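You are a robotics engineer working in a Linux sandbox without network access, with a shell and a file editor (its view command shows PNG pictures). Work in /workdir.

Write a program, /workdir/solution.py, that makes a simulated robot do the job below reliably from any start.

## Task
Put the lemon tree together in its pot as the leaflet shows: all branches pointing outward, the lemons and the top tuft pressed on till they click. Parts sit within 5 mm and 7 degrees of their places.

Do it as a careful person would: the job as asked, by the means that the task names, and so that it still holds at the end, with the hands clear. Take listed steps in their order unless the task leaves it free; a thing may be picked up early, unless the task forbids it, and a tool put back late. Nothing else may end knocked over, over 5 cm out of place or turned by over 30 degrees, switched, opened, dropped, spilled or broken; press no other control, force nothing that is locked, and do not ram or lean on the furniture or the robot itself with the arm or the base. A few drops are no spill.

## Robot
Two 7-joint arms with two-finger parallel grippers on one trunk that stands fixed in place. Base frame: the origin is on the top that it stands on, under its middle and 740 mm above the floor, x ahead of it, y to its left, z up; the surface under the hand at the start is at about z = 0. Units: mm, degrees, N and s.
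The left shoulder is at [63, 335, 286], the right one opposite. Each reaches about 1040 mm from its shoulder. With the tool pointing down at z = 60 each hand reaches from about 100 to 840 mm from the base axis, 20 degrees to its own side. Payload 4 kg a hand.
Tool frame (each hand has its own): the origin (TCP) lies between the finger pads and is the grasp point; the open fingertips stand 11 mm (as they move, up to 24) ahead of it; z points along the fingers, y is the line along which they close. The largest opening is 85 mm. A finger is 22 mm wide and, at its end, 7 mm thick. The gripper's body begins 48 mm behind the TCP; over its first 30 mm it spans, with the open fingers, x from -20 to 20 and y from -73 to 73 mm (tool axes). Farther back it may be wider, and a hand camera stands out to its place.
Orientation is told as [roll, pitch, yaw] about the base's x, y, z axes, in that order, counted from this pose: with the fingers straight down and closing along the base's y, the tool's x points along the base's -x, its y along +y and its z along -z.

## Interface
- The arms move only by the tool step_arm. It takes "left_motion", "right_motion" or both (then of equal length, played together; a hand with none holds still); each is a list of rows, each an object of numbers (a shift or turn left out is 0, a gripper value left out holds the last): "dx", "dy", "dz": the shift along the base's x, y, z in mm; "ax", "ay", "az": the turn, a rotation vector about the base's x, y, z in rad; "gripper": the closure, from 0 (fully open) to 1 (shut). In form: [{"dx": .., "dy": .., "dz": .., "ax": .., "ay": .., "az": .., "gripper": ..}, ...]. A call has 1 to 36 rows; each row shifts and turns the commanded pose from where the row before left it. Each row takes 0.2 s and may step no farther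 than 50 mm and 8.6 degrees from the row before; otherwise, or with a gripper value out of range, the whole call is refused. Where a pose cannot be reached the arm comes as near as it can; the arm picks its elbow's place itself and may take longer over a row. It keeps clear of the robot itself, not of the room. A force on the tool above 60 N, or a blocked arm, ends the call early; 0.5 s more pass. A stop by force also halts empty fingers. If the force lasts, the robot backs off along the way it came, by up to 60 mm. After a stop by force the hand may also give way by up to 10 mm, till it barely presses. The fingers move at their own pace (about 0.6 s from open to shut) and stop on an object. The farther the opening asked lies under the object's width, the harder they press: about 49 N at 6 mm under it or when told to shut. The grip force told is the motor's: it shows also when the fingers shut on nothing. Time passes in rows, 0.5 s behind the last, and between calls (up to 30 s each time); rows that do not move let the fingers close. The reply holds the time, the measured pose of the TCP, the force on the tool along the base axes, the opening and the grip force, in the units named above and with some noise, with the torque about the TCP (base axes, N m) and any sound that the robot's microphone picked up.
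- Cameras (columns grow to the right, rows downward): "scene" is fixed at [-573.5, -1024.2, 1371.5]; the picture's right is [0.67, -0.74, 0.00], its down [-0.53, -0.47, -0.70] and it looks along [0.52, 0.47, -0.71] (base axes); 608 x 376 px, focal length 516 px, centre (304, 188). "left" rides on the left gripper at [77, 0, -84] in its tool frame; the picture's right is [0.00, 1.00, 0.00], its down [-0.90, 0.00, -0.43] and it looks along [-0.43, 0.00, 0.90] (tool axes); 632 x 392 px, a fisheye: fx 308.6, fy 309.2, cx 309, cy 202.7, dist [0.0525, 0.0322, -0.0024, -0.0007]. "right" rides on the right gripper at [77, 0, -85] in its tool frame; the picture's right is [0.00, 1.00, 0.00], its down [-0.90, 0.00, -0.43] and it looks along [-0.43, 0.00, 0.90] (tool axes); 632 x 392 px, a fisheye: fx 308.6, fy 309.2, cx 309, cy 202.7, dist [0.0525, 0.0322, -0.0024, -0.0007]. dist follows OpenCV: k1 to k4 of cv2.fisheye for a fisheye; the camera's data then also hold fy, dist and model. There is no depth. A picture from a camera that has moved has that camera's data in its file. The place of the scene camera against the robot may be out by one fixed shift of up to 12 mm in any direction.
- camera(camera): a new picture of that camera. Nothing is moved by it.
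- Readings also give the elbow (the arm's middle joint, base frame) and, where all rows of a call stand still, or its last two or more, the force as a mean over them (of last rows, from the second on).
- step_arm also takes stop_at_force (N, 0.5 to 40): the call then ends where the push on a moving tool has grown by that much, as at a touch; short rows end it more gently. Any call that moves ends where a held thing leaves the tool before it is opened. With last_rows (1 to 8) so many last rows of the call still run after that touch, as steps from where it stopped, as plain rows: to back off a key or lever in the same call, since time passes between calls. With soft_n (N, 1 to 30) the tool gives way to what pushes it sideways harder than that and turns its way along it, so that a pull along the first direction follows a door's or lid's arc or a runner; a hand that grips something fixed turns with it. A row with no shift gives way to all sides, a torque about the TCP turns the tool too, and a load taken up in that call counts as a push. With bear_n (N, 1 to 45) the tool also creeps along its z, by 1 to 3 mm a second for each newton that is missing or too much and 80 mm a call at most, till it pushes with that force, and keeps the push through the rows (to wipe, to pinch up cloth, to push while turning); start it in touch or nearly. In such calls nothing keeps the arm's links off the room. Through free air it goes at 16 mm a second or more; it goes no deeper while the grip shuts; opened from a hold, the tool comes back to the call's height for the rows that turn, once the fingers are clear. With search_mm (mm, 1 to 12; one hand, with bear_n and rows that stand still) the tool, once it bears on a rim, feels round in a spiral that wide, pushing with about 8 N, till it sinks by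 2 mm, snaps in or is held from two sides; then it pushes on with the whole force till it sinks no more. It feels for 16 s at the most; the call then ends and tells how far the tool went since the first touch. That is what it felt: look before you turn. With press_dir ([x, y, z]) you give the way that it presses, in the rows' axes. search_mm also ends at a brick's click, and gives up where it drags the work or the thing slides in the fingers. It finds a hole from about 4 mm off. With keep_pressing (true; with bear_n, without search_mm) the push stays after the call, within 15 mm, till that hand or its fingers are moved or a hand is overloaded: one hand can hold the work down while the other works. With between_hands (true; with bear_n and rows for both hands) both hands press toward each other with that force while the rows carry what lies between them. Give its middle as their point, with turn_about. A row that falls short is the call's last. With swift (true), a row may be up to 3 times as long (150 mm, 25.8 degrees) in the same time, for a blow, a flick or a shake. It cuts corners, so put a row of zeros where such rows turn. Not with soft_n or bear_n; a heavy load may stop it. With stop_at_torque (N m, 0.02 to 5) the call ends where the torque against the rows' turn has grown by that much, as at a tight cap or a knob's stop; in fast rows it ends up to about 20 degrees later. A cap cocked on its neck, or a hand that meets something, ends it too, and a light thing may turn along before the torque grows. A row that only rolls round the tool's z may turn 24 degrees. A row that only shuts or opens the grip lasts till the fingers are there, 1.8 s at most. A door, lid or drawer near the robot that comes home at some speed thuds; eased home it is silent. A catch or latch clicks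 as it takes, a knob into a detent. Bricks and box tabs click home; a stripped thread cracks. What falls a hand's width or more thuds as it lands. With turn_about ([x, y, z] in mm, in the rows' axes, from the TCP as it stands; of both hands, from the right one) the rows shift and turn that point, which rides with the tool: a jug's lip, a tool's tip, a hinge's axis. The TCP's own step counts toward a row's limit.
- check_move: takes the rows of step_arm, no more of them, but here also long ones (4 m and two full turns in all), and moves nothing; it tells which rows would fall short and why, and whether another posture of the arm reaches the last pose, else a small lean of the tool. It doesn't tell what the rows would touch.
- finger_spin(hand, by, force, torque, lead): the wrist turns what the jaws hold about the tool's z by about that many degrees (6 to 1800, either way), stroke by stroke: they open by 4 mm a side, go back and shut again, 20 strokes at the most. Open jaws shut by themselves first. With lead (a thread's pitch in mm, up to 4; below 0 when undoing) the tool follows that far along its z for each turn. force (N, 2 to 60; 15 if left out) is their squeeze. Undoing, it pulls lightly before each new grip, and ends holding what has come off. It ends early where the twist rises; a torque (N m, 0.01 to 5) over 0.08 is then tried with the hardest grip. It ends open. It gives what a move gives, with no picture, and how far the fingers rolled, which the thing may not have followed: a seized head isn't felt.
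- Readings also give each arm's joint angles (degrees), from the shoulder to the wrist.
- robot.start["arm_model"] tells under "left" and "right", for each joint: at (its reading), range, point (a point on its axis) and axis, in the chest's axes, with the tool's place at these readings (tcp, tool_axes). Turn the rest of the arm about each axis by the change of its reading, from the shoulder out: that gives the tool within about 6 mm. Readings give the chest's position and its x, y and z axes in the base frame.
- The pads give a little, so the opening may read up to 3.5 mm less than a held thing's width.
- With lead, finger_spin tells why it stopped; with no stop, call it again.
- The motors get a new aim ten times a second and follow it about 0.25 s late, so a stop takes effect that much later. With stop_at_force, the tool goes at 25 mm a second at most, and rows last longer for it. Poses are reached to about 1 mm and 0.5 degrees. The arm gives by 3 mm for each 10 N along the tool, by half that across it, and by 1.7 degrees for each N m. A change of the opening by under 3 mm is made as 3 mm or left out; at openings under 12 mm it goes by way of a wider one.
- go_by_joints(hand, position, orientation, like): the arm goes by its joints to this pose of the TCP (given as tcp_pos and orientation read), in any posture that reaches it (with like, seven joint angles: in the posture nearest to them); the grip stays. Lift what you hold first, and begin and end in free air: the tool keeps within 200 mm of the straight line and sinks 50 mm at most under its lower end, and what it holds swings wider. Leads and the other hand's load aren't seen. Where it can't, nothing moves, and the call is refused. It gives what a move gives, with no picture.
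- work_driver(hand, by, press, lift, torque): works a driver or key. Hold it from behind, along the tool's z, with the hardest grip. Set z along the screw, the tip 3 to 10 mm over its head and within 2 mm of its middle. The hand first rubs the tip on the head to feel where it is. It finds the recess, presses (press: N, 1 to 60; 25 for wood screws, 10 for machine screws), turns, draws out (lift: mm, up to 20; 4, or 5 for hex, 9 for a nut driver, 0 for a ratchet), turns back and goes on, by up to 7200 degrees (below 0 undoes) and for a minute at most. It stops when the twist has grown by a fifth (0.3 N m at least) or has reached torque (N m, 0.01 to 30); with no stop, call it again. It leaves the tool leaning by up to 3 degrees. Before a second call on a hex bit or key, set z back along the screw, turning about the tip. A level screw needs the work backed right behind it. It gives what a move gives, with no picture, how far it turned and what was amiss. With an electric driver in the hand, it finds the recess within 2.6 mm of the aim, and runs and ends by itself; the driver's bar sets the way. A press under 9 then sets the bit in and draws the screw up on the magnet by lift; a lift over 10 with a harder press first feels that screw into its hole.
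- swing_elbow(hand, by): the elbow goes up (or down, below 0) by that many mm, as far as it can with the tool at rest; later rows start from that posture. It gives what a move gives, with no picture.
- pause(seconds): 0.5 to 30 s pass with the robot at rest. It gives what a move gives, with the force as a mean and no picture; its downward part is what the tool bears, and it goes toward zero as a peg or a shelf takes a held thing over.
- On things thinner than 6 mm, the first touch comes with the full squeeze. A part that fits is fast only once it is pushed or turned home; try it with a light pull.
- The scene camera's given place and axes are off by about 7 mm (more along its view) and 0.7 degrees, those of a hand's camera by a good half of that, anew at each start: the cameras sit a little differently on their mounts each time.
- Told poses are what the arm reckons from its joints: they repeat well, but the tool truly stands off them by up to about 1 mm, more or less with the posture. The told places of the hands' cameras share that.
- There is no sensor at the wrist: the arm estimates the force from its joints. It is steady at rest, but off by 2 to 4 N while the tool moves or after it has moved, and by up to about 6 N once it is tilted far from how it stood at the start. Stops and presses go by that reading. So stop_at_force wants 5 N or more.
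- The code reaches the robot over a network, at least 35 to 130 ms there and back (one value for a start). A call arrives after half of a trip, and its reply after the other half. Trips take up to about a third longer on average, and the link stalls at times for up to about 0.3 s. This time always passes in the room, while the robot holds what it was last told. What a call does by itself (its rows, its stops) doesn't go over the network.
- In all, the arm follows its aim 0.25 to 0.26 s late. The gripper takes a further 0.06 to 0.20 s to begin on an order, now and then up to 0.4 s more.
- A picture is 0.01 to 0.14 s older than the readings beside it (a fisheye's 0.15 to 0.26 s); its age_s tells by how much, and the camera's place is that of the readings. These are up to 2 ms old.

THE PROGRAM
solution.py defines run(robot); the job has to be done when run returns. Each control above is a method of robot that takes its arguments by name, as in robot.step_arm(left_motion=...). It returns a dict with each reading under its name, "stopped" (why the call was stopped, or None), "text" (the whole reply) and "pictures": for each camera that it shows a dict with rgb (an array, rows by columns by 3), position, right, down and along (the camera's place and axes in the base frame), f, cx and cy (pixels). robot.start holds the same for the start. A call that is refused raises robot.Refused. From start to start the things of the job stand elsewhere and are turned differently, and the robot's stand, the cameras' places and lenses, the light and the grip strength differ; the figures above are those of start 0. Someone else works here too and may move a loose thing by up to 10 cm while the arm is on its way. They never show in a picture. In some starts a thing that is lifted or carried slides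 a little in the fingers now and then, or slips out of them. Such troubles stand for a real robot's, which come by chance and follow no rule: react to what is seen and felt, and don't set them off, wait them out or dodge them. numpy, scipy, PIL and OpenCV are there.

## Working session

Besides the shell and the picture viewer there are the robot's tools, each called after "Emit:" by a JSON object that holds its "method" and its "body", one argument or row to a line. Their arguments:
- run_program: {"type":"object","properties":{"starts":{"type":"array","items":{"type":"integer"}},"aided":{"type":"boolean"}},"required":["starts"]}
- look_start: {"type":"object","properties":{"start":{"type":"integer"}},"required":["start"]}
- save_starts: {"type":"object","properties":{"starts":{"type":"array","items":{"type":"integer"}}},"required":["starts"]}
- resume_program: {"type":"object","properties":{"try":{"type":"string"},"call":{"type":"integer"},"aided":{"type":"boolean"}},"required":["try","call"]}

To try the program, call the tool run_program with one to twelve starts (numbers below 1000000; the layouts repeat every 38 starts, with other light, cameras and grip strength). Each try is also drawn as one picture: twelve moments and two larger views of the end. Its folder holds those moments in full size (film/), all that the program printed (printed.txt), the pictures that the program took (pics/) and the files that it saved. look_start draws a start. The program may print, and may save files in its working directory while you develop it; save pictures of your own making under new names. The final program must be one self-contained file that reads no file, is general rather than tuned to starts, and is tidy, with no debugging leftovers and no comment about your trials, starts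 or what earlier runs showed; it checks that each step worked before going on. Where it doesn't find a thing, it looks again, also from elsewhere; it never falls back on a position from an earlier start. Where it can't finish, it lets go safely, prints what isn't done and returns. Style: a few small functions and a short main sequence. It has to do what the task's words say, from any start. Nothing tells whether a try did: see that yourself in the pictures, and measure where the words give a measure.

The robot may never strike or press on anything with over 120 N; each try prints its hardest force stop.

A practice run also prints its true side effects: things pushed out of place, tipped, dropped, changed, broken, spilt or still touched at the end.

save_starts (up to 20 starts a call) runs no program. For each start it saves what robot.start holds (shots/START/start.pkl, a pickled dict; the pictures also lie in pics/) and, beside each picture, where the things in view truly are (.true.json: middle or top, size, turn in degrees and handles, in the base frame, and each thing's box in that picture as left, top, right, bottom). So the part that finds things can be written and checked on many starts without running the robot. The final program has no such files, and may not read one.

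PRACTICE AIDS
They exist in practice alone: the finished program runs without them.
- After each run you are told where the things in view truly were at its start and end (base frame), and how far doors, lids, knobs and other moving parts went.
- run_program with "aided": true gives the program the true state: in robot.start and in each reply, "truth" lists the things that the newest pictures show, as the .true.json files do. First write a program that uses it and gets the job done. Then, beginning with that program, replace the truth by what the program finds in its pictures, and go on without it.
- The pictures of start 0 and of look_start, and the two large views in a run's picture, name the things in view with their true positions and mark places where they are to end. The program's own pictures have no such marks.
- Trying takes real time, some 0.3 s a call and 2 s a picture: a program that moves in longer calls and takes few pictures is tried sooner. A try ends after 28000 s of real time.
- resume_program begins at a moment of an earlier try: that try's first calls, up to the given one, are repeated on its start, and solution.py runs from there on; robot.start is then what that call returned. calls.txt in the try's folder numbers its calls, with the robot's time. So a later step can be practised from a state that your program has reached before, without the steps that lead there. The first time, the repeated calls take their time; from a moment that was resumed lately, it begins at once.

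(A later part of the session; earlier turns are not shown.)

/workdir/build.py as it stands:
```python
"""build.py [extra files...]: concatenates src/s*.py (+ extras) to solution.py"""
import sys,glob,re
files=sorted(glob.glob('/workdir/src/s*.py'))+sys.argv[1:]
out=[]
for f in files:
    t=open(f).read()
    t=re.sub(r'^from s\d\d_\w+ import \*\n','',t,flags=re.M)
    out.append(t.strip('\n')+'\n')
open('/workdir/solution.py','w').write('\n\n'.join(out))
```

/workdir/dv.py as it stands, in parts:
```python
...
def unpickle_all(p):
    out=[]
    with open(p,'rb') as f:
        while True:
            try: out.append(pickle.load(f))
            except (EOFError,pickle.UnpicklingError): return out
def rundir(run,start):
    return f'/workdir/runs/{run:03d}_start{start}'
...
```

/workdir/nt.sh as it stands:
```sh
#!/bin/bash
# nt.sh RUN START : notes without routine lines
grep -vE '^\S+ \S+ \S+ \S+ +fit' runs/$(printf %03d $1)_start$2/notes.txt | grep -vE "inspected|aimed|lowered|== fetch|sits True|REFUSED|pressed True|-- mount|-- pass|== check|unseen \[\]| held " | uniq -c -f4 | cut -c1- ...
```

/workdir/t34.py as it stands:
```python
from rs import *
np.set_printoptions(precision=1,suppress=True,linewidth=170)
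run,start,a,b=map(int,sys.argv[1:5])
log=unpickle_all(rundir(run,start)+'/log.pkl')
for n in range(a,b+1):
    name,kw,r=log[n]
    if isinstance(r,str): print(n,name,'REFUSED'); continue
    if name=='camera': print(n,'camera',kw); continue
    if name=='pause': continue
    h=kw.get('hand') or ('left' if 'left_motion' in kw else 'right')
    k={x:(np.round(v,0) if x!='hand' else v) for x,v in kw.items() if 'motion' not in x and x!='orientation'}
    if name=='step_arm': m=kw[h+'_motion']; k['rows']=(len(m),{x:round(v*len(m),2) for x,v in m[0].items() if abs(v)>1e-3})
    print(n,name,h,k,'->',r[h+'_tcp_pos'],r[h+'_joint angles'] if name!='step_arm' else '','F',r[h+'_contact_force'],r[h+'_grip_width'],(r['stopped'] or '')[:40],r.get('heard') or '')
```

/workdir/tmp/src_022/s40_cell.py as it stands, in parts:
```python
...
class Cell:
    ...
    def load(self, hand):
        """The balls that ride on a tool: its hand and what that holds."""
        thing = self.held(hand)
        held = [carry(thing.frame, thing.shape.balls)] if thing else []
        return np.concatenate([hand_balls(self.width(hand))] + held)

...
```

```bash
cd /workdir && cat src/s30_parts.py | cut -c1-200; ls runs/022_start37/pics | wc -l; ls runs/022_start37/pics | tail -8; awk '$2>780' runs/022_start37/calls.txt | awk '{printf "%s:%s:%s ", $1,$2,substr($4,1,4)}' | head -c 4500
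```

```text
from s25_fit import *


# ---------------------------------------------------------------- the kit, as measured (mm)

def quarter_turns(frame, start=0):
    return turn(Z, start + 90 * np.arange(4)) @ frame


def with_sockets(shape, sockets, width):
    for socket in sockets:
        shape.mark(apply(socket, square(width)))
    return shape


def with_leaves(shape, base, rows):
    """Leaves from one base: rows of tip, width, arch, roll and cup; those off the middle come in pairs."""
    for (x, y, z), width, arch, roll, cup in rows:
        for side in (1, -1) if y else (1,):
            shape.leaf(base, (x, side * y, z), width, arch, side * roll, cup)
    return shape


def peg_shape():
    return Shape().skin([square(6.2), square(7.8) + 1.6 * Z, square(7.8) + 27.3 * Z], BARK)


def pot_shape():
    shape = Shape(2.5).lathe([(0, 56), (62, 64), (63, 67), (78, 67), (78, 61), (72, 61)], PLAIN)
    shape.add_surface(np.array([ring(r, 48) + 74 * Z for r in (17, 60)]), MOSS)
    shape.cores[MOSS], shape.halo = [ring(52) + 74 * Z], [ring(76) + 74 * Z]
    return with_sockets(shape.mark(ring(15.8) + POT_SOCKET[:3, 3], False), [POT_SOCKET], 14)


def thick_shape():
    shape = Shape().tenon(14, 33.5, 1.5)
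    shape.lathe([(0, 11.8), (9, 10.4), (43, 9.5), (49.6, 12.7), (55.8, 23.75), (77, 23.75)], BARK)
    return with_sockets(with_sockets(shape, [THIN_SOCKET], 10.55), BRANCH_SOCKETS, 8.55)


def thin_shape():
    shape = Shape().tenon(10, 22, 1.4).lathe([(0, 7.75), (28.4, 7.5), (37.7, 12.9), (44.3, 20.8), (65.1, 20.8)], BARK)
    shape.lathe([(65.1, 6.1), (95.1, 6.1)], BARK).lathe([(95.1, 3), (107.7, 3), (109.2, 1.5)], BARK)
    return with_sockets(shape, SPRIG_SOCKETS, 8.6)


def branch_shape():
    shape = peg_shape().stem([(0, 27.7, 5.5), (5, 31.8, 5.6), (12, 34.9, 5.6), (30, 33.7, 5.6), (66, 33.9, 5.6)])
    shape.lathe([(33, 4.2), (43.6, 8.9)], LEAF, (69.3, 0, 0), 16)
    shape.lathe([(43.6, 2.8), (56.4, 2.8)], LEAF, (69.3, 0, 0), 12)
    return with_leaves(shape, (69.8, 0, 32.4), [((125.2, 0, 26.2), 25.5, 6.9, 0, 0.2),
                                                ((105, 35.9, 20.3), 25.7, 6.6, 8, 0.2),
                                                ((73, 39.8, 10.2), 25.3, 6.5, 13, 0.16)])


def sprig_shape():
    shape = peg_shape().stem([(0, 27.9, 5.05), (6, 35.8, 5.05), (14, 41.1, 5.05), (28, 46.8, 5.05), (45.8, 52.1, 5.05)])
    shape.lathe([(58, 3), (65, 7)], PLAIN, (48, 0, 0), 8)
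    return with_leaves(shape, (45.9, 0, 52.3), [((97.3, 0, 53.6), 23.6, 6.4, 0, 0.2),
                                                ((81.3, 28.1, 69.7), 23.6, 6.5, 7.7, 0.13),
                                                ((79.4, 23.8, 28.4), 23.7, 7.6, 8.5, 0.02)])


def lemon_shape():
    return Shape().lathe([(0, 4.5), (2, 9.8), (6, 14.9), (12, 18.9), (20, 21.3), (28, 22.3), (36, 21.8), (44, 19.1),
                          (50, 15.4), (54, 10.7), (58, 5.6), (61, 3.8), (62, 1)], PEEL).mark(ring(3.3, 12), face=-Z)


def tuft_shape():
    shape = Shape().lathe([(0.5, 7.2), (2.5, 7.9), (28, 7.9), (33.8, 5.7)], BARK)
    for angle in (0, 120, 240):
        shape.leaf((0, 0, 32.3), apply(turn(Z, angle), (23.9, 0, 74)), 21, 4.6, 0, 0.16)
        shape.leaf((0, 0, 31.7), apply(turn(Z, angle + 60), (12.2, 0, 83.7)), 21.6, 4.9, 0, 0.24)
    return shape


POT_SOCKET = shift([0, 0, 74.5])
THIN_SOCKET = shift([0, 0, 77])
BRANCH_SOCKETS = quarter_turns(shift([15.9, 0, 77]))
SPRIG_SOCKETS = quarter_turns(shift([13.6, 0, 65.1]), 45)
LEMON_SEAT = shift([69.3, 0, 43.6])
TUFT_SEAT = shift([0, 0, 95.1])
# The corner of the room, in the leaflet's frame.
WALLS = (788, 620, 0)

SHAPES = {"pot": pot_shape(), "thick trunk": thick_shape(), "thin trunk": thin_shape(), "branch": branch_shape(),
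          "sprig": sprig_shape(), "lemon": lemon_shape(), "tuft": tuft_shape(),
          "rack": Shape(3).box((-160, -75, 0), (160, 75, 30), WOOD),
          "leaflet": Shape(6).skin([[(578, y, 0), (728, y, 262), (783, y, 0)] for y in (-213, 213)], PLAIN),
          "unseen": Shape(12).skin([[(-110, y, 0), (-110, y, 140), (658, y, 140), (728, y, 262), (783, y, 0)]
                                    for y in (-900, 900)], PLAIN)}
334
749_left.json
749_left.png
751_right.json
751_right.png
759_left.json
759_left.png
761_right.json
761_right.png
395:780.6:go_b 396:785.2:go_b 397:788.1:go_b 398:792.2:step 399:793.0:step 400:793.9:step 401:795.9:step 402:797.3:step 403:802.7:go_b 404:804.0:step 405:805.1:paus 406:805.2:came 407:808.9:go_b 408:809.9:paus 409:810.0:came 410:812.0:go_b 411:813.1:paus 412:813.1:came 413:815.7:go_b 414:816.8:paus 415:816.8:came 416:819.0:go_b 417:820.0:paus 418:820.1:came 419:822.4:go_b 420:823.5:paus 421:823.5:came 422:826.5:go_b 423:827.6:paus 424:827.6:came 425:830.2:go_b 426:831.2:paus 427:831.3:came 428:833.6:go_b 429:834.7:paus 430:834.8:came 431:838.6:go_b 432:839.7:paus 433:839.8:came 434:842.4:go_b 435:843.5:paus 436:843.5:came 437:847.0:go_b 438:848.1:paus 439:848.1:came 440:850.7:go_b 441:851.9:step 442:853.0:paus 443:853.0:came 444:855.2:go_b 445:856.3:paus 446:856.4:came 447:862.1:go_b 448:863.2:paus 449:863.3:came 450:878.7:go_b 451:879.8:paus 452:879.9:came 453:881.5:go_b 454:885.4:go_b 455:886.5:paus 456:886.6:came 457:891.9:step 458:895.8:go_b 459:897.6:go_b 460:898.7:paus 461:898.8:came 462:900.2:step 463:901.9:step 464:902.9:step 465:905.7:step 466:906.7:paus 467:906.8:came 468:911.2:go_b 469:916.0:go_b 470:917.4:step 471:920.4:go_b 472:922.6:go_b 473:926.1:go_b 474:927.1:paus 475:927.2:came 476:928.3:paus 477:928.4:came 478:931.2:step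 479:933.2:step 480:934.1:step 481:935.1:step 482:937.1:step 483:938.2:step 484:939.3:paus 485:939.4:came 486:940.5:paus 487:940.5:came 488:944.1:go_b 489:951.9:go_b 490:952.8:go_b 491:953.6:go_b 492:957.0:go_b 493:960.4:go_b 494:962.9:go_b 495:966.9:go_b 496:970.4:step 497:971.1:step 498:972.1:step 499:974.2:step 500:975.5:step 501:980.8:go_b 502:984.4:go_b 503:988.7:go_b 504:989.9:step 505:991.0:paus 506:991.0:came 507:994.0:go_b 508:995.0:paus 509:995.1:came 510:997.7:go_b 511:998.7:paus 512:998.8:came 513:1003.2:go_b 514:1004.2:paus 515:1004.3:came 516:1009.3:go_b 517:1010.3:paus 518:1010.4:came 519:1013.5:go_b 520:1014.6:paus 521:1014.6:came 522:1017.0:go_b 523:1018.1:paus 524:1018.1:came 525:1020.8:go_b 526:1021.8:paus 527:1021.9:came 528:1024.8:go_b 529:1025.9:paus 530:1025.9:came 531:1030.2:go_b 532:1032.9:go_b 533:1034.0:paus 534:1034.0:came 535:1037.0:go_b 536:1038.1:paus 537:1038.1:came 538:1041.0:go_b 539:1042.1:paus 540:1042.1:came 541:1046.0:go_b 542:1047.3:step 543:1048.4:paus 544:1048.5:came 545:1052.6:go_b 546:1053.7:paus 547:1053.8:came 548:1058.6:go_b 549:1059.7:paus 550:1059.8:came 551:1074.8:go_b 552:1075.8:paus 553:1075.9:came 554:1079.6:go_b 555:1081.9:go_b 556:1088.0:go_b 557:1089.1:paus 558:1089.1:came 559:1091.0:step 560:1093.6:go_b 561:1095.8:go_b 562:1096.8:paus 563:1096.9:came 564:1098.3:step 565:1100.0:step 566:1102.0:step 567:1104.7:step 568:1105.8:paus 569:1105.9:came 570:1109.8:go_b 571:1112.5:go_b 572:1119.2:go_b 573:1120.0:go_b 574:1120.9:go_b 575:1123.8:go_b 576:1126.9:go_b 577:1134.4:go_b 578:1135.6:step 579:1139.2:go_b 580:1141.4:go_b 581:1142.9:go_b 582:1144.4:go_b 583:1145.5:paus 584:1145.5:came 585:1146.7:paus 586:1146.7:came 587:1149.8:step 588:1151.8:step 589:1152.9:step 590:1153.9:step 591:1155.9:step 592:1157.0:step 593:1158.1:paus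 594:1158.2:came 595:1159.5:paus 596:1159.6:came 597:1162.7:go_b 598:1168.5:go_b 599:1179.2:go_b 600:1183.0:step 601:1183.7:step 602:1184.7:step 603:1186.5:step 604:1187.8:step 605:1192.4:go_b 606:1194.8:go_b 607:1196.1:step 608:1197.2:paus 609:1197.2:came 610:1199.8:go_b 611:1200.9:paus 612:1201.0:came 613:1203.8:go_b 614:1204.8:paus 615:1204.9:came 616:1207.1:go_b 617:1208.2:paus 618:1208.3:came 619:1212.4:go_b 620:1213.5:paus 621:1213.5:came 622:1215.4:go_b 623:1216.4:paus 624:1216.5:came 625:1219.8:go_b 626:1220.9:paus 627:1221.0:came 628:1222.7:go_b 629:1223.8:paus 630:1223.9:came 631:1226.3:go_b 632:1227.3:paus 633:1227.4:came 634:1230.4:go_b 635:1231.5:paus 636:1231.6:came 637:1234.5:go_b 638:1235.5:paus 639:1235.6:came 640:1239.3:go_b 641:1242.6:go_b 642:1243.7:paus 643:1243.8:came 644:1247.7:go_b 645:1249.1:step 646:1250.2:paus 647:1250.2:came 648:1253.2:go_b 649:1254.3:paus 650:1254.4:came 651:1256.0:go_b 652:1257.0:paus 653:1257.1:came 654:1271.7:go_b 655:1272.8:paus 656:1272.8:came 657:1277.2:go_b 658:1278.2:paus 659:1278.3:came 660:1283.5:step 661:1287.3:go_b 662:1292.6:go_b 663:1293.7:paus 664:1293.7:came 665:1295.1:step 666:1297.1:step 667:1298.2:step 668:1301.0:step 669:1302.1:paus 670:1302.2:came 671:1307.0:go_b 672:1309.2:go_b 673:1311.5:go_b 674:1313.2:go_b 675:1314.3:step 676:1318.0:go_b 677:1320.0:go_b 678:1321.1:paus 679:1321.1:came 680:1322.2:paus 681:1322.3:came 682:1325.3:step 683:1327.0
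```

```bash
cd /workdir && python3 build.py exp/devlog.py exp/dev.py; df -h /workdir | tail -1; du -sh runs
```

```text
/dev/vda        252G   16G   66G  19% /
14G	runs
```

Emit:
{"method": "save_starts", "body": {
  "starts": [20,21,22,23,24,25,26,27,28,29,30,31,32,33,34,35,36,37]
}}

```text
shots/20: start.pkl, pics/000_scene.true.json, pics/000_right.true.json, pics/000_left.true.json
shots/21: start.pkl, pics/000_scene.true.json, pics/000_right.true.json, pics/000_left.true.json
shots/22: start.pkl, pics/000_scene.true.json, pics/000_right.true.json, pics/000_left.true.json
shots/23: start.pkl, pics/000_scene.true.json, pics/000_right.true.json, pics/000_left.true.json
shots/24: start.pkl, pics/000_scene.true.json, pics/000_right.true.json, pics/000_left.true.json
shots/25: start.pkl, pics/000_scene.true.json, pics/000_right.true.json, pics/000_left.true.json
shots/26: start.pkl, pics/000_scene.true.json, pics/000_right.true.json, pics/000_left.true.json
shots/27: start.pkl, pics/000_scene.true.json, pics/000_right.true.json, pics/000_left.true.json
shots/28: start.pkl, pics/000_scene.true.json, pics/000_right.true.json, pics/000_left.true.json
shots/29: start.pkl, pics/000_scene.true.json, pics/000_right.true.json, pics/000_left.true.json
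shots/30: start.pkl, pics/000_scene.true.json, pics/000_right.true.json, pics/000_left.true.json
shots/31: start.pkl, pics/000_scene.true.json, pics/000_right.true.json, pics/000_left.true.json
shots/32: start.pkl, pics/000_scene.true.json, pics/000_right.true.json, pics/000_left.true.json
shots/33: start.pkl, pics/000_scene.true.json, pics/000_right.true.json, pics/000_left.true.json
shots/34: start.pkl, pics/000_scene.true.json, pics/000_right.true.json, pics/000_left.true.json
shots/35: start.pkl, pics/000_scene.true.json, pics/000_right.true.json, pics/000_left.true.json
shots/36: start.pkl, pics/000_scene.true.json, pics/000_right.true.json, pics/000_left.true.json
shots/37: start.pkl, pics/000_scene.true.json, pics/000_right.true.json, pics/000_left.true.json
```

```bash
cd /workdir && cat > t78.py <<'EOF'
import json,glob,pickle,numpy as np
for k in range(38):
    T={}
    for f in glob.glob(f'shots/{k}/pics/*.true.json'):
        for t in json.load(open(f))['things']: T[(t['name'],tuple(t['centre']))]=t
    s=pickle.load(open(f'shots/{k}/start.pkl','rb'))
    pots=[t for t in T.values() if 'pot' in t['name']]
    cols={h:np.array(s['arm_model'][h]['point'][0][:2]) for h in ('left','right')}
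    if not pots: print(k,'no pot'); continue
    p=np.array(pots[0]['centre'][:2]); h=min(cols,key=lambda h:np.linalg.norm(cols[h]-p))
    d=cols[h]-p
    print(k,p,{x:v for x,v in pots[0].items() if x in('turn','yaw','turned')},h,cols[h].round(),'dist %.0f bearing %.0f'%(np.linalg.norm(d),np.degrees(np.arctan2(d[1],d[0]))), 'pole %.0f'%np.linalg.norm(p))
EOF
python3 t78.py
```

```text
0 [ 400. -152.] {'yaw': 21.0} right [  60. -330.] dist 384 bearing -152 pole 428
1 [309. -52.] {'yaw': 22.0} right [  60. -330.] dist 373 bearing -132 pole 313
2 [522.  92.] {'yaw': -64.0} left [ 60. 330.] dist 520 bearing 153 pole 530
3 [417.   8.] {'yaw': 49.0} left [ 60. 330.] dist 481 bearing 138 pole 417
4 [ 441. -301.] {'yaw': 92.0} right [  60. -330.] dist 382 bearing -176 pole 534
5 [ 357. -106.] {'yaw': -176.0} right [  60. -330.] dist 372 bearing -143 pole 372
6 [ 374. -125.] {'yaw': -76.0} right [  60. -330.] dist 375 bearing -147 pole 394
7 [353. 224.] {'yaw': 106.0} left [ 60. 330.] dist 312 bearing 160 pole 418
8 [ 541. -147.] {'yaw': 1.0} right [  60. -330.] dist 515 bearing -159 pole 561
9 [388. 176.] {'yaw': -47.0} left [ 60. 330.] dist 362 bearing 155 pole 426
10 [382.  63.] {'yaw': -1.0} left [ 60. 330.] dist 418 bearing 140 pole 387
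11 [ 571. -285.] {'yaw': -167.0} right [  60. -330.] dist 513 bearing -175 pole 638
12 [ 239. -200.] {'yaw': -121.0} right [  60. -330.] dist 221 bearing -144 pole 312
13 [312. 303.] {'yaw': 3.0} left [ 60. 330.] dist 253 bearing 174 pole 435
14 [462. -53.] {'yaw': -158.0} right [  60. -330.] dist 488 bearing -145 pole 465
15 [ 480. -190.] {'yaw': -16.0} right [  60. -330.] dist 443 bearing -162 pole 516
16 [329. -35.] {'yaw': -99.0} right [  60. -330.] dist 399 bearing -132 pole 331
17 [436.  93.] {'yaw': 110.0} left [ 60. 330.] dist 444 bearing 148 pole 446
18 [339. 254.] {'yaw': -67.0} left [ 60. 330.] dist 289 bearing 165 pole 424
19 [385. 132.] {'yaw': 0.0} left [ 60. 330.] dist 381 bearing 149 pole 407
20 [362. -87.] {'yaw': -152.0} right [  60. -330.] dist 388 bearing -141 pole 372
21 [219. -87.] {'yaw': 150.0} right [  60. -330.] dist 290 bearing -123 pole 236
22 [ 405. -196.] {'yaw': -10.0} right [  60. -330.] dist 370 bearing -159 pole 450
23 [479. -46.] {'yaw': 172.0} right [  60. -330.] dist 506 bearing -146 pole 481
24 [ 368. -118.] {'yaw': -76.0} right [  60. -330.] dist 374 bearing -145 pole 386
25 [453. 199.] {'yaw': 15.0} left [ 60. 330.] dist 414 bearing 162 pole 495
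26 [ 302. -143.] {'yaw': -1.0} right [  60. -330.] dist 306 bearing -142 pole 334
27 [208. -71.] {'yaw': -136.0} right [  60. -330.] dist 298 bearing -120 pole 220
28 [427. 116.] {'yaw': 86.0} left [ 60. 330.] dist 425 bearing 150 pole 442
29 [ 380. -192.] {'yaw': -172.0} right [  60. -330.] dist 348 bearing -157 pole 426
30 [484. 222.] {'yaw': -88.0} left [ 60. 330.] dist 438 bearing 166 pole 532
31 [214. 175.] {'yaw': 8.0} left [ 60. 330.] dist 218 bearing 135 pole 276
32 [436. 187.] {'yaw': 87.0} left [ 60. 330.] dist 402 bearing 159 pole 474
33 [374. 128.] {'yaw': -36.0} left [ 60. 330.] dist 373 bearing 147 pole 395
34 [414.  92.] {'yaw': -9.0} left [ 60. 330.] dist 427 bearing 146 pole 424
35 [451. 173.] {'yaw': -179.0} left [ 60. 330.] dist 421 bearing 158 pole 483
36 [460. 124.] {'yaw': -12.0} left [ 60. 330.] dist 450 bearing 153 pole 476
37 [212. 289.] {'yaw': -96.0} left [ 60. 330.] dist 157 bearing 165 pole 358
```

Emit:
{"method": "run_program", "body": {
  "starts": [37,31,33],
  "aided": true
}}

```text
start 37: the program ran to its end; ended at 1516 s after 798 calls; force stops 0; side effects: none; picture: runs/024_start37/film.png
truly, at the start (base frame, mm): painted pot middle [212.0, 289.0, 40.0], turned -96.0 degrees; thick trunk middle [559.0, -83.0, 31.0], turned 61.0 degrees; thin trunk middle [530.0, 177.0, 20.0], turned -72.0 degrees; long branch middle [77.0, 546.0, 20.0], turned 43.0 degrees; blossom sprig middle [118.0, 90.0, 20.0], turned 109.0 degrees; long branch middle [274.0, 677.0, 20.0], turned 42.0 degrees; blossom sprig middle [398.0, 148.0, 20.0], turned 112.0 degrees; long branch middle [423.0, 312.0, 20.0], turned -176.0 degrees; blossom sprig middle [319.0, -225.0, 20.0], turned 125.0 degrees; long branch middle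 [459.0, 593.0, 37.0], turned 90.0 degrees; blossom sprig middle [137.0, -177.0, 20.0], turned -152.0 degrees; imitation lemon middle [201.0, 440.0, 61.0], turned -90.0 degrees; imitation lemon middle [287.0, 440.0, 61.0], turned -90.0 degrees; imitation lemon middle [373.0, 440.0, 61.0], turned -90.0 degrees; imitation lemon middle [459.0, 440.0, 61.0], turned -90.0 degrees; leaf tuft middle [471.0, 19.0, 72.0], turned -90.0 degrees
truly, at the end (base frame, mm): painted pot middle [212.0, 289.0, 40.0], turned -96.0 degrees; thick trunk middle [213.0, 289.0, 96.0], turned 174.0 degrees; thin trunk middle [530.0, 177.0, 20.0], turned -72.0 degrees; long branch middle [542.0, -222.0, 20.0], turned 120.0 degrees; blossom sprig middle [118.0, 90.0, 20.0], turned 109.0 degrees; long branch middle [221.0, 364.0, 159.0], turned 84.0 degrees; blossom sprig middle [398.0, 148.0, 20.0], turned 112.0 degrees; long branch middle [289.0, 281.0, 158.0], turned -6.0 degrees; blossom sprig middle [319.0, -225.0, 20.0], turned 125.0 degrees; long branch middle [205.0, 214.0, 159.0], turned -96.0 degrees; blossom sprig middle [137.0, -177.0, 20.0], turned -152.0 degrees; imitation lemon middle [201.0, 440.0, 61.0], turned -90.0 degrees; imitation lemon middle [287.0, 440.0, 61.0], turned -90.0 degrees; imitation lemon middle [373.0, 440.0, 61.0], turned -90.0 degrees; imitation lemon middle [459.0, 440.0, 61.0], turned -90.0 degrees; leaf tuft middle [471.0, 19.0, 72.0], turned -90.0 degrees
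[798 t=1516 r=1638 c=230] Not done: 1 x branch not on, 4 x lemon not on, 1 x thin trunk not on, 1 x tuft not on, 4 x sprig not on.

start 31: the program ran to its end; ended at 1700 s after 996 calls; force stops 0; side effects: none; picture: runs/024_start31/film.png
truly, at the start (base frame, mm): painted pot middle [214.0, 175.0, 40.0], turned 8.0 degrees; thick trunk middle [485.0, 199.0, 17.0], turned -113.0 degrees; thin trunk middle [414.0, 100.0, 21.0], turned 12.0 degrees; long branch middle [189.0, 585.0, 20.0], turned 143.0 degrees; blossom sprig middle [166.0, -246.0, 20.0], turned 97.0 degrees; long branch middle [334.0, 534.0, 37.0], turned 91.0 degrees; blossom sprig middle [140.0, 18.0, 20.0], turned 160.0 degrees; long branch middle [420.0, 536.0, 37.0], turned 91.0 degrees; blossom sprig middle [306.0, -275.0, 20.0], turned 167.0 degrees; long branch middle [506.0, 538.0, 37.0], turned 91.0 degrees; blossom sprig middle [671.0, -181.0, 20.0], turned -40.0 degrees; imitation lemon middle [251.0, 380.0, 61.0], turned -89.0 degrees; imitation lemon middle [337.0, 382.0, 61.0], turned -89.0 degrees; imitation lemon middle [423.0, 383.0, 61.0], turned -89.0 degrees; imitation lemon middle [509.0, 385.0, 61.0], turned -89.0 degrees; leaf tuft middle [508.0, -34.0, 72.0], turned -92.0 degrees
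truly, at the end (base frame, mm): painted pot middle [214.0, 175.0, 40.0], turned 8.0 degrees; thick trunk middle [214.0, 175.0, 96.0], turned 98.0 degrees; thin trunk middle [214.0, 176.0, 198.0], turned 98.0 degrees; long branch middle [224.0, 100.0, 159.0], turned -82.0 degrees; blossom sprig middle [261.0, 139.0, 235.0], turned -37.0 degrees; long branch middle [289.0, 185.0, 159.0], turned 8.0 degrees; blossom sprig middle [250.0, 223.0, 235.0], turned 53.0 degrees; long branch middle [139.0, 165.0, 159.0], turned -172.0 degrees; blossom sprig middle [178.0, 128.0, 235.0], turned -127.0 degrees; long branch middle [204.0, 250.0, 159.0], turned 98.0 degrees; blossom sprig middle [166.0, 211.0, 235.0], turned 143.0 degrees; imitation lemon middle [127.0, 163.0, 205.0], turned -9.0 degrees; imitation lemon middle [302.0, 187.0, 205.0], turned 172.0 degrees; imitation lemon middle [202.0, 263.0, 205.0], turned -19.0 degrees; imitation lemon middle [226.0, 88.0, 205.0], turned -171.0 degrees; leaf tuft middle [219.0, 174.0, 292.0], turned 159.0 degrees
[996 t=1700 r=2187 c=319] The tree is put together.

start 33: the program ran to its end; ended at 1911 s after 1076 calls; force stops 0; side effects: none; picture: runs/024_start33/film.png
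truly, at the start (base frame, mm): painted pot middle [374.0, 128.0, 40.0], turned -36.0 degrees; thick trunk middle [266.0, -19.0, 17.0], turned 93.0 degrees; thin trunk middle [162.0, -228.0, 21.0], turned 82.0 degrees; long branch middle [209.0, 488.0, 37.0], turned 89.0 degrees; blossom sprig middle [155.0, 158.0, 20.0], turned -174.0 degrees; long branch middle [573.0, 100.0, 20.0], turned -12.0 degrees; blossom sprig middle [289.0, -278.0, 20.0], turned -77.0 degrees; long branch middle [381.0, 484.0, 37.0], turned 89.0 degrees; blossom sprig middle [423.0, -239.0, 45.0], turned -90.0 degrees; long branch middle [467.0, 482.0, 37.0], turned 89.0 degrees; blossom sprig middle [609.0, -226.0, 20.0], turned 62.0 degrees; imitation lemon middle [206.0, 335.0, 61.0], turned -91.0 degrees; imitation lemon middle [292.0, 333.0, 61.0], turned -91.0 degrees; imitation lemon middle [378.0, 331.0, 61.0], turned -91.0 degrees; imitation lemon middle [464.0, 330.0, 61.0], turned -91.0 degrees; leaf tuft middle [490.0, -95.0, 72.0], turned -90.0 degrees
truly, at the end (base frame, mm): painted pot middle [374.0, 128.0, 40.0], turned -36.0 degrees; thick trunk middle [374.0, 128.0, 96.0], turned -126.0 degrees; thin trunk middle [374.0, 129.0, 198.0], turned -36.0 degrees; long branch middle [435.0, 84.0, 159.0], turned -36.0 degrees; blossom sprig middle [383.0, 70.0, 235.0], turned -81.0 degrees; long branch middle [313.0, 173.0, 159.0], turned 144.0 degrees; blossom sprig middle [365.0, 188.0, 235.0], turned 99.0 degrees; long branch middle [419.0, 190.0, 159.0], turned 54.0 degrees; blossom sprig middle [315.0, 119.0, 235.0], turned -171.0 degrees; long branch middle [330.0, 67.0, 159.0], turned -126.0 degrees; blossom sprig middle [433.0, 138.0, 235.0], turned 9.0 degrees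; imitation lemon middle [426.0, 200.0, 205.0], turned -90.0 degrees; imitation lemon middle [303.0, 180.0, 205.0], turned -110.0 degrees; imitation lemon middle [446.0, 77.0, 205.0], turned -23.0 degrees; imitation lemon middle [322.0, 57.0, 205.0], turned 135.0 degrees; leaf tuft middle [378.0, 126.0, 292.0], turned 146.0 degrees
[1076 t=1911 r=2504 c=342] The tree is put together.
```

```bash
cd /workdir && cp tmp/solution_022.py solution.py; grep -vE '^\S+ \S+ \S+ \S+ +fit' runs/024_start37/notes.txt | cut -c1-150 | grep -vE "inspected|aimed|lowered" | head -90; ./nt.sh 24 31; ./nt.sh 24 33
```

```text
[79 t=115 r=141 c=36] known; unseen []
[79 t=115 r=141 c=36] == fetch thick trunk
[99 t=174 r=183 c=42]  held right cost 2.8 w 21.0->22.0 tool tilt 25 skew 75 grip 39.7
[102 t=178 r=188 c=42] -- mount right cost 2.2 tool tilt 75
[123 t=224 r=240 c=47]   stopped step_arm stopped in row 3 (right hand): it sank and bears again, or is held from two sides; the commanded pose is now
[123 t=224 r=240 c=47]   SEARCH ['the right tool went since the first touch: [-1.0, 0.5, 0.0]', 'stopped in row 3 (right hand): it sank and bears agai
[135 t=233 r=253 c=48]  sits True [-0.2 -0.3  0.9] 0.3d truth d=[-0.1 -0.8 -1.5] tilt 0/0
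[135 t=233 r=253 c=48] == fetch branch
[156 t=291 r=308 c=65]  held right cost 0.2 w 11.2->11.2 tool tilt 23 skew 0 grip 40.3
[159 t=295 r=312 c=66] -- mount right cost 0.2 tool tilt 15
[198 t=374 r=405 c=77]  sits True [0.1 0.2 0.9] 1.8d truth d=[-1.4 -0.5 -1.3] tilt 3/3
[198 t=374 r=405 c=77] == fetch branch
[219 t=418 r=440 c=81]  held left cost 1.5 w 11.2->11.6 tool tilt 54 skew 0 grip 40.1
[220 t=420 r=443 c=81]   stopped step_arm stopped in row 9 (left hand): the held thing left the tool; the commanded pose is now the measured one
[220 t=420 r=443 c=81] Trying again: the branch slipped out.
[220 t=420 r=443 c=81] -- search near branch [ 80. 547.  63.]
[235 t=443 r=464 c=84]  unseen []
[235 t=443 r=464 c=84] == fetch branch
[256 t=486 r=498 c=88]  held left cost 1.6 w 11.2->11.6 tool tilt 47 skew 0 grip 39.9
[259 t=490 r=503 c=88] -- mount left cost 0.7 tool tilt 43
[276 t=526 r=549 c=95] REFUSED go_by_joints it found no way there; nothing moved
[299 t=572 r=615 c=106]  sits True [-0.2 -0.3  1. ] 2.0d truth d=[-0.2  3.  -0.6] tilt 2/3
[299 t=572 r=615 c=106] == fetch branch
[316 t=604 r=643 c=110]  held left cost 4.2 w 11.2->11.6 tool tilt 41 skew 15 grip 39.7
[319 t=608 r=649 c=110] -- mount left cost 1.4 tool tilt 33
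[350 t=647 r=701 c=115]  sits True [0.2 0.2 1.1] 1.7d truth d=[-1.1 -2.7 -1.5] tilt 2/2
[350 t=647 r=701 c=115] == fetch branch
[366 t=687 r=745 c=131]  held left cost 15.0 w 11.2->11.6 tool tilt 39 skew 0 grip 39.9
[369 t=691 r=753 c=133] -- pass left 13.8
[374 t=705 r=767 c=134] REFUSED go_by_joints it found no way there; nothing moved
[379 t=715 r=778 c=134] REFUSED go_by_joints it found no way there; nothing moved
[391 t=731 r=797 c=135] Trying again: the fingers did not get round the branch.
[391 t=731 r=799 c=138] -- pass left 13.7
[413 t=785 r=856 c=140] Trying again: the fingers did not get round the branch.
[413 t=785 r=858 c=142] -- pass left 13.8
[415 t=789 r=863 c=143] REFUSED go_by_joints it found no way there; nothing moved
[416 t=789 r=863 c=143] REFUSED go_by_joints it found no way there; nothing moved
[431 t=813 r=891 c=145]  held right cost 13.8 w 7.8->8.0 tool tilt 58 skew 0 grip 39.9
[438 t=820 r=902 c=147] -- pass right 7.7
[451 t=856 r=946 c=149]  held left cost 7.7 w 11.2->11.6 tool tilt 55 skew 0 grip 39.6
[458 t=862 r=954 c=150] -- mount left cost 1.2 tool tilt 46
[473 t=903 r=1009 c=157] Trying again: the branch does not show between the fingers.
[473 t=903 r=1012 c=159] -- pass left 14.9
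[489 t=935 r=1054 c=164] Trying again: the branch does not show between the fingers.
[489 t=935 r=1054 c=164] -- put down left
[496 t=952 r=1071 c=164] -- search table
[497 t=952 r=1071 c=164] REFUSED go_by_joints it found no way there; nothing moved
[546 t=1026 r=1144 c=174]  unseen []
[546 t=1026 r=1144 c=174] == fetch branch
[562 t=1063 r=1172 c=177]  held right cost 0.0 w 11.2->11.2 tool tilt 7 skew 0 grip 39.8
[565 t=1067 r=1178 c=177] -- mount right cost 0.0 tool tilt 16
[570 t=1083 r=1195 c=178] Trying again: the right arm did not arrive: None.
[570 t=1083 r=1195 c=178] -- mount right cost 3.0 tool tilt 16
[572 t=1085 r=1197 c=178] Trying again: the right arm did not arrive: None.
[572 t=1085 r=1197 c=178] -- mount right cost 6.0 tool tilt 16
[574 t=1086 r=1199 c=179] Trying again: the right arm did not arrive: None.
[574 t=1086 r=1201 c=181] -- mount right cost 9.0 tool tilt 16
[576 t=1090 r=1205 c=181] Trying again: the right arm did not arrive: None.
[576 t=1090 r=1207 c=183] -- mount right cost 12.0 tool tilt 16
[578 t=1094 r=1211 c=183] Trying again: the right arm did not arrive: None.
[578 t=1094 r=1213 c=185] -- pass right 14.4
[581 t=1101 r=1222 c=186] REFUSED go_by_joints it found no way there; nothing moved
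[583 t=1103 r=1224 c=186] REFUSED go_by_joints it found no way there; nothing moved
[596 t=1124 r=1249 c=188]  held left cost 14.4 w 7.8->8.0 tool tilt 82 skew 0 grip 40.1
[603 t=1130 r=1258 c=188] -- put down left
[611 t=1155 r=1285 c=189] -- search table
[661 t=1227 r=1357 c=200]  unseen []
[661 t=1227 r=1357 c=200] == fetch branch
[679 t=1273 r=1396 c=207]  held left cost 8.1 w 7.8->8.0 tool tilt 34 skew 90 grip 40.1
[682 t=1277 r=1403 c=209] -- pass left 6.9
[683 t=1277 r=1406 c=209] REFUSED go_by_joints it found no way there; nothing moved
[694 t=1305 r=1436 c=211]  held right cost 6.9 w 11.2->11.2 tool tilt 43 skew 0 grip 39.7
[701 t=1312 r=1445 c=211] -- mount right cost 0.1 tool tilt 31
[707 t=1332 r=1466 c=212] Trying again: the right arm did not arrive: None.
[707 t=1332 r=1466 c=212] -- mount right cost 3.1 tool tilt 31
[708 t=1333 r=1467 c=212] Trying again: the right arm did not arrive: None.
[708 t=1333 r=1467 c=212] -- mount right cost 6.1 tool tilt 31
[709 t=1334 r=1468 c=212] Trying again: the right arm did not arrive: None.
[709 t=1334 r=1470 c=214] -- mount right cost 9.1 tool tilt 31
[710 t=1337 r=1472 c=214] Trying again: the right arm did not arrive: None.
[710 t=1337 r=1474 c=216] -- mount right cost 12.1 tool tilt 31
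[711 t=1340 r=1477 c=216] Trying again: the right arm did not arrive: None.
[711 t=1340 r=1477 c=216] -- put down right
[718 t=1363 r=1500 c=216] -- search table
[768 t=1442 r=1572 c=226]  unseen []
[768 t=1442 r=1572 c=226] == fetch branch
[783 t=1474 r=1597 c=229]  held right cost 0.9 w 11.2->11.6 tool tilt 22 skew 0 grip 39.8
[786 t=1478 r=1602 c=229] -- mount right cost 0.4 tool tilt 31
[788 t=1496 r=1621 c=229] Trying again: the right arm did not arrive: None.
[788 t=1496 r=1622 c=229] -- mount right cost 3.4 tool tilt 31
      1 [996 t=1700 r=2187 c=319] The tree is put together.
      1 [1020 t=1799 r=2294 c=318] Trying again: the sprig did not go in.
      1 [1076 t=1911 r=2504 c=342] The tree is put together.
```

```bash
cd /workdir && export OMP_NUM_THREADS=1 OPENBLAS_NUM_THREADS=1; python3 t34.py 24 37 566 578 | cut -c1-330; python3 - <<'EOF'
from rs import *
log=unpickle_all(rundir(24,37)+'/log.pkl')
for n in (570,707): print(log[n][2]['text'][:900]); print(log[n][1])
EOF
```

```text
566 go_by_joints left {'hand': 'left', 'position': array([434., 489., 345.]), 'like': array([ 60.,   9., 100., 102., -19.,  65.,  45.])} -> [433.2, 489.2, 345.3] [60.8, 8.4, 99.4, 102.3, -17.7, 64.5, 44.4] F [0.3, -1.3, 0.7] 84.8  
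567 go_by_joints left {'hand': 'left', 'position': array([ 78., 613., 438.]), 'like': array([ 28.,  10., 131.,  87.,  -8.,  99.,  12.])} -> [77.7, 612.8, 438.3] [23.9, 11.0, 128.4, 87.4, -8.7, 99.4, 13.5] F [-0.5, -1.6, 0.8] 84.8  
568 go_by_joints left {'hand': 'left', 'position': array([ 78., 613., 438.]), 'like': array([ 28.,  10., 131.,  87.,  -8.,  99.,  12.])} -> [78.1, 613.0, 438.1] [23.9, 10.9, 128.2, 87.4, -8.6, 99.4, 13.4] F [-0.8, -1.2, 0.6] 84.8  
569 go_by_joints right {'hand': 'right', 'position': array([601.,  43., 227.]), 'like': array([ 30.,  61.,  -4.,  22.,  -4., 102., -11.])} -> [601.2, 43.0, 225.6] [30.0, 61.2, -5.3, 21.3, -3.2, 101.8, -11.3] F [0.3, -0.8, -2.2] 11.2  
570 go_by_joints right {'hand': 'right', 'position': array([179., 294., 240.]), 'like': array([ 72.,  53.,   0.,  38., -16.,  93., -78.])} -> [201.9, 293.3, 241.8] [70.4, 52.4, 0.1, 37.7, -14.0, 92.3, -79.6] F [27.2, 2.7, -1.6] 11.6  
571 go_by_joints left {'hand': 'left', 'position': array([ 78., 613., 438.]), 'like': array([ 28.,  10., 131.,  87.,  -8.,  99.,  12.])} -> [78.7, 613.0, 438.2] [24.0, 11.0, 128.2, 87.4, -8.6, 99.4, 13.5] F [-0.8, -1.3, 0.8] 84.8  
572 go_by_joints right {'hand': 'right', 'position': array([179., 294., 240.]), 'like': array([ 72.,  53.,   0.,  38., -16.,  93., -78.])} -> [201.6, 293.3, 241.9] [70.5, 52.4, 0.1, 37.7, -14.0, 92.3, -79.6] F [27.1, 2.7, -1.8] 11.6  
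573 go_by_joints left {'hand': 'left', 'position': array([ 78., 613., 438.]), 'like': array([ 28.,  10., 131.,  87.,  -8.,  99.,  12.])} -> [78.7, 613.0, 438.2] [24.0, 11.0, 128.2, 87.4, -8.6, 99.4, 13.5] F [-0.9, -1.3, 0.7] 84.8  
574 go_by_joints right {'hand': 'right', 'position': array([179., 294., 240.]), 'like': array([ 72.,  53.,   0.,  38., -16.,  93., -78.])} -> [201.7, 293.3, 241.9] [70.4, 52.4, 0.1, 37.7, -14.0, 92.3, -79.6] F [27.1, 2.7, -1.7] 11.6  
575 go_by_joints left {'hand': 'left', 'position': array([ 78., 613., 438.]), 'like': array([ 28.,  10., 131.,  87.,  -8.,  99.,  12.])} -> [78.7, 613.0, 438.2] [24.0, 11.0, 128.2, 87.4, -8.6, 99.4, 13.5] F [-0.9, -1.3, 0.6] 84.8  
576 go_by_joints right {'hand': 'right', 'position': array([179., 294., 240.]), 'like': array([ 72.,  53.,   0.,  38., -16.,  93., -78.])} -> [201.7, 293.3, 242.0] [70.4, 52.4, 0.1, 37.7, -14.0, 92.3, -79.6] F [27.2, 2.5, -1.6] 11.6  
577 go_by_joints left {'hand': 'left', 'position': array([ 78., 613., 438.]), 'like': array([ 28.,  10., 131.,  87.,  -8.,  99.,  12.])} -> [78.7, 613.0, 438.2] [24.0, 11.0, 128.2, 87.4, -8.6, 99.4, 13.5] F [-1.0, -1.4, 0.8] 84.8  
578 go_by_joints right {'hand': 'right', 'position': array([179., 294., 240.]), 'like': array([ 72.,  53.,   0.,  38., -16.,  93., -78.])} -> [201.8, 293.3, 242.0] [70.4, 52.4, 0.1, 37.7, -14.0, 92.3, -79.6] F [27.3, 2.7, -1.5] 11.6  
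t: 1083.1
left_tcp_pos: [78.5, 613.0, 438.2]
left_orientation: [-0.1, -0.1, -90.1]
left_contact_force: [-0.8, -1.3, 0.7]
left_moment: [0.27, -0.17, -0.13]
left_grip_width: 84.8
left_grasp_force: 0.1
left_joint angles: [23.9, 11.0, 128.2, 87.4, -8.6, 99.4, 13.4]
left_elbow: [143.9, 310.0, 697.8]
right_tcp_pos: [201.9, 293.3, 241.8]
right_orientation: [-0.2, -14.1, 171.0]
right_contact_force: [27.2, 2.7, -1.6]
right_moment: [0.09, -0.36, -1.06]
right_grip_width: 11.6
right_grasp_force: 40.0
right_joint angles: [70.4, 52.4, 0.1, 37.7, -14.0, 92.3, -79.6]
right_elbow: [177.0, -18.0, 542.0]
the left upper arm leant on something, up to 23 N
chest position: [0.1, 0.1, 285.8]
chest axes: [[1.0, 0.0, 0.0], [0.0, 1.0, 0.0], [0.0, 0.0, 1.0]]
{'hand': 'right', 'position': [178.61639936297416, 293.8611162260758, 239.57437020042335], 'orientation': [0.4441905003893665, -15.985958112290177, 173.59226625360307], 'like': [71.60590741505531, 52.74510774084974, 0.0008604917313912967, 37.90004335199535, -15.555757868117617, 93.08428336537197, -78.2857949306884]}
t: 1332.0
left_tcp_pos: [67.8, 607.4, 441.7]
left_orientation: [0.2, -0.2, -59.9]
left_contact_force: [-0.8, 0.3, 0.7]
left_moment: [0.1, -0.16, -0.02]
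left_grip_width: 23.6
left_grasp_force: 0.0
left_joint angles: [-27.6, -10.0, 49.8, 87.4, 7.4, 99.0, -42.0]
left_elbow: [-3.8, 304.9, 700.8]
right_tcp_pos: [198.4, 293.9, 236.9]
right_orientation: [-0.3, 28.3, -8.9]
right_contact_force: [27.3, 1.1, -2.2]
right_moment: [0.28, -0.14, -0.96]
right_grip_width: 11.6
right_grasp_force: 39.3
right_joint angles: [60.7, 57.6, -15.4, 34.3, -14.7, 95.0, 100.8]
right_elbow: [238.0, -24.1, 513.1]
the left upper arm leant on something, up to 24 N
chest position: [0.1, 0.1, 285.8]
chest axes: [[1.0, 0.0, 0.0], [0.0, 1.0, 0.0], [0.0, 0.0, 1.0]]
{'hand': 'right', 'position': [171.56889705053948, 294.7785000202354, 237.3114339611384], 'orientation': [-0.6135853608972542, 31.014522403428625, -6.511340573142936], 'like': [61.550350545225704, 58.06421060023563, -16.894676255530225, 34.79496401469611, -15.932049310292522, 95.50630843004839, 101.51586708510054]}
```

```bash
cd /workdir && cat vf.py | head -50; cat dv.py; ls runs/024_start37/pics | tail -30 | grep png | tr '\n' ' '
```

```text
"""vf.py RUN START FIT.. : crops around the fitted things in a logged fit's shots"""
from dv import *
from s55_find import *
def mk(rows):
    out=[]
    for k,f,h,s in rows:
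        t=Thing(k,f); t.hand=h; t.seat=s or None; out.append(t)
    return out
def get_shots(run,start,ns,mounts):
    log=unpickle_all(rundir(run,start)+'/log.pkl'); info={s['n']:s for s in unpickle_all(rundir(run,start)+'/shots.pkl')}
    arms={h:Arm(log[0][2]['arm_model'][h],log[0][2]['chest position']) for h in HANDS}; out=[]
    whites=list(info.values())[-1]['whites']
    for n in ns:
        s=info[n]; body=robot_balls(arms,{h:(s['joints'][h],s['widths'][h]) for h in arms})
        o=Shot(unpack(log[n][2])['pictures'][s['hand']],s['hand'],s['tools'],body,mounts or s['mounts']); o.info=s; o.n=n; paint(o,whites[s['hand']]); out.append(o)
    return out
def get_fit(run,start,k):
    F=unpickle_all(rundir(run,start)+'/fits.pkl')[k]
    S=get_shots(run,start,F['shots'],dict(F['mounts']))
    for s,k in zip(S,F.get('shakes',[])): s.shake=k
    return S,mk(F['before']),mk(F['after']),mk(F['others'])
def view(shot,free,things,at=None,mm=60,size=420,draw=True):
    at=apply(free[0].placed(shot.tools),free[0].shape.points.mean(0)) if at is None else at
    c,d=shot.project(np.array(at,float)); r=mm*shot.focal[0]/d; sc=size/2/r
    im=crop(np.clip(255*(np.asarray(shot.rgb,np.float32)/255)**.7,0,255).astype(np.uint8),c,(r,r),sc); im=cv2.resize(im,(size,size))
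    depth=depth_map(shot,{*free,*things})
    for t in free if draw else []:
        if not len(t.shape.edges): continue
        P,N,L,C=outline(shot,t.shape,t.shown(shot.tools),shot.camera,depth)
        for u,k in zip((shot.project(P)[0]-c+r)*sc,C):
            cv2.circle(im,tuple(np.round(u*16).astype(int)),14,[(0,255,255),(255,0,255),(0,0,255),(0,0,255),0,(255,255,0)][k],-1,cv2.LINE_AA,4)
    return im
if __name__=='__main__':
    run,start=map(int,sys.argv[1:3]); ims=[]; labs=[]
    mm=float(next((a[3:] for a in sys.argv if a.startswith('mm=')),65))
    for k in [int(a) for a in sys.argv[3:] if '=' not in a]:
        S,b,a,o=get_fit(run,start,k)
        for s in S[-4:]: ims.append(view(s,a,o,mm=mm)); labs.append(f'fit{k} n{s.n} {s.hand}')
    grid(ims,min(len(ims),4 if len(ims)!=6 else 3),labels=labs)
import pickle, numpy as np, cv2, sys
sys.path.insert(0,'/workdir/src')
np.set_printoptions(precision=2,suppress=True,linewidth=170)
def grid(ims,cols,out='/workdir/v/a.png',labels=None):
    h=max(i.shape[0] for i in ims);w=max(i.shape[1] for i in ims)
    W=np.zeros((h*((len(ims)+cols-1)//cols),w*cols,3),np.uint8)
    for k,i in enumerate(ims):
        i=np.ascontiguousarray(i if i.ndim==3 else np.dstack([i]*3)).astype(np.uint8)
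        cv2.putText(i,str(labels[k] if labels is not None else k),(3,14),0,.5,(255,0,0),1)
        W[h*(k//cols):h*(k//cols)+i.shape[0],w*(k%cols):w*(k%cols)+i.shape[1]]=i
    cv2.imwrite(out,W[...,::-1])
def crop(rgb,c=(309,203),r=(100,100),sc=2):
    M=np.array([[1/sc,0,c[0]-r[0]],[0,1/sc,c[1]-r[1]]],float)
    return cv2.warpAffine(rgb,M,(int(2*r[0]*sc),int(2*r[1]*sc)),flags=cv2.INTER_CUBIC|cv2.WARP_INVERSE_MAP)
def rectify(shot,T,x,y,sc=5,grid_=10,camera=None):
    """picture drawn on the plane z=0 of frame T; x,y ranges; y up"""
    from s00_geom import apply
    xs=np.arange(x[0],x[1],1/sc); ys=np.arange(y[1],y[0],-1/sc)
    P=np.stack(np.broadcast_arrays(xs[None],ys[:,None],0),-1)
    px,_=shot.project(P@T[:3,:3].T+T[:3,3],camera)
    im=cv2.remap(shot.rgb,px.astype(np.float32),None,cv2.INTER_CUBIC)
    im=np.clip(255*(np.clip(im,0,255)/255)**.75,0,255).astype(np.uint8)
    if grid_:
        o=im.copy()
        for gx in np.arange(np.ceil(x[0]/grid_)*grid_,x[1],grid_):
            u=int(round((gx-x[0])*sc)); cv2.line(o,(u,0),(u,im.shape[0]),(0,255,255),1); cv2.putText(im,str(int(gx)),(u-8,im.shape[0]-4),0,.35,(255,0,0))
        for gy in np.arange(np.ceil(y[0]/grid_)*grid_,y[1],grid_):
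            v=int(round((y[1]-gy)*sc)); cv2.line(o,(0,v),(im.shape[1],v),(0,255,255),1); cv2.putText(im,str(int(gy)),(2,v+4),0,.35,(255,0,0))
        im=(im*.75+o*.25).astype(np.uint8)
    return im
def load(run,mounts=None):
    from s20_view import Shot
    import glob
    S=pickle.load(open(glob.glob(f'/workdir/runs/{run:03d}_*/shots.pkl')[0],'rb'))
    mounts=mounts or {h:np.eye(4) for h in ('left','right')}
    out=[]
    for s in S:
        o=Shot(s['pic'],s['hand'],s['tools'],s['width'],mounts); o.tag=s['tag']; o.truth=s.get('truth'); out.append(o)
    return out
def loadpic(path,mounts):
    import json
    from s20_view import Shot
    p=json.load(open(path+'.json')); p['rgb']=cv2.imread(path+'.png')[...,::-1].copy()
    return Shot(p,'left' if 'left' in path else 'right',{},{},mounts)

def unpickle_all(p):
    out=[]
    with open(p,'rb') as f:
        while True:
            try: out.append(pickle.load(f))
            except (EOFError,pickle.UnpicklingError): return out
def rundir(run,start):
    return f'/workdir/runs/{run:03d}_start{start}'
def unpack(r):
    if isinstance(r,dict) and r.get('pictures'):
        r=dict(r,pictures={k:dict(p,rgb=cv2.imdecode(p['rgb'],1)) for k,p in r['pictures'].items()})
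    return r
def shots_of(run,start,mounts=None):
    from s20_view import Shot
    from s35_body import robot_balls,Arm
    log=unpickle_all(rundir(run,start)+'/log.pkl'); out=[]
    arms={h:Arm(log[0][2]['arm_model'][h],log[0][2]['chest position']) for h in ('left','right')}
    mounts=mounts or {h:np.eye(4) for h in ('left','right')}
    for s in unpickle_all(rundir(run,start)+'/shots.pkl'):
        body=robot_balls(arms,{h:(s['joints'][h],s.get('widths',{}).get(h,85)) for h in arms})
        o=Shot(unpack(log[s['n']][2])['pictures'][s['hand']],s['hand'],s['tools'],body,mounts); o.info=s; out.append(o)
    return out
def truth_of(shots):
    T={}
    for s in shots:
        for t in s.info['truth'] or []: T[(t['name'],tuple(t['centre']))]=t
    return list(T.values())
791_left.png 794_left.png 797_left.png 800_left.png 804_left.png 807_left.png 811_left.png 814_left.png 819_right.png 822_right.png 825_right.png 828_right.png 833_right.png 837_right.png 844_right.png 
```

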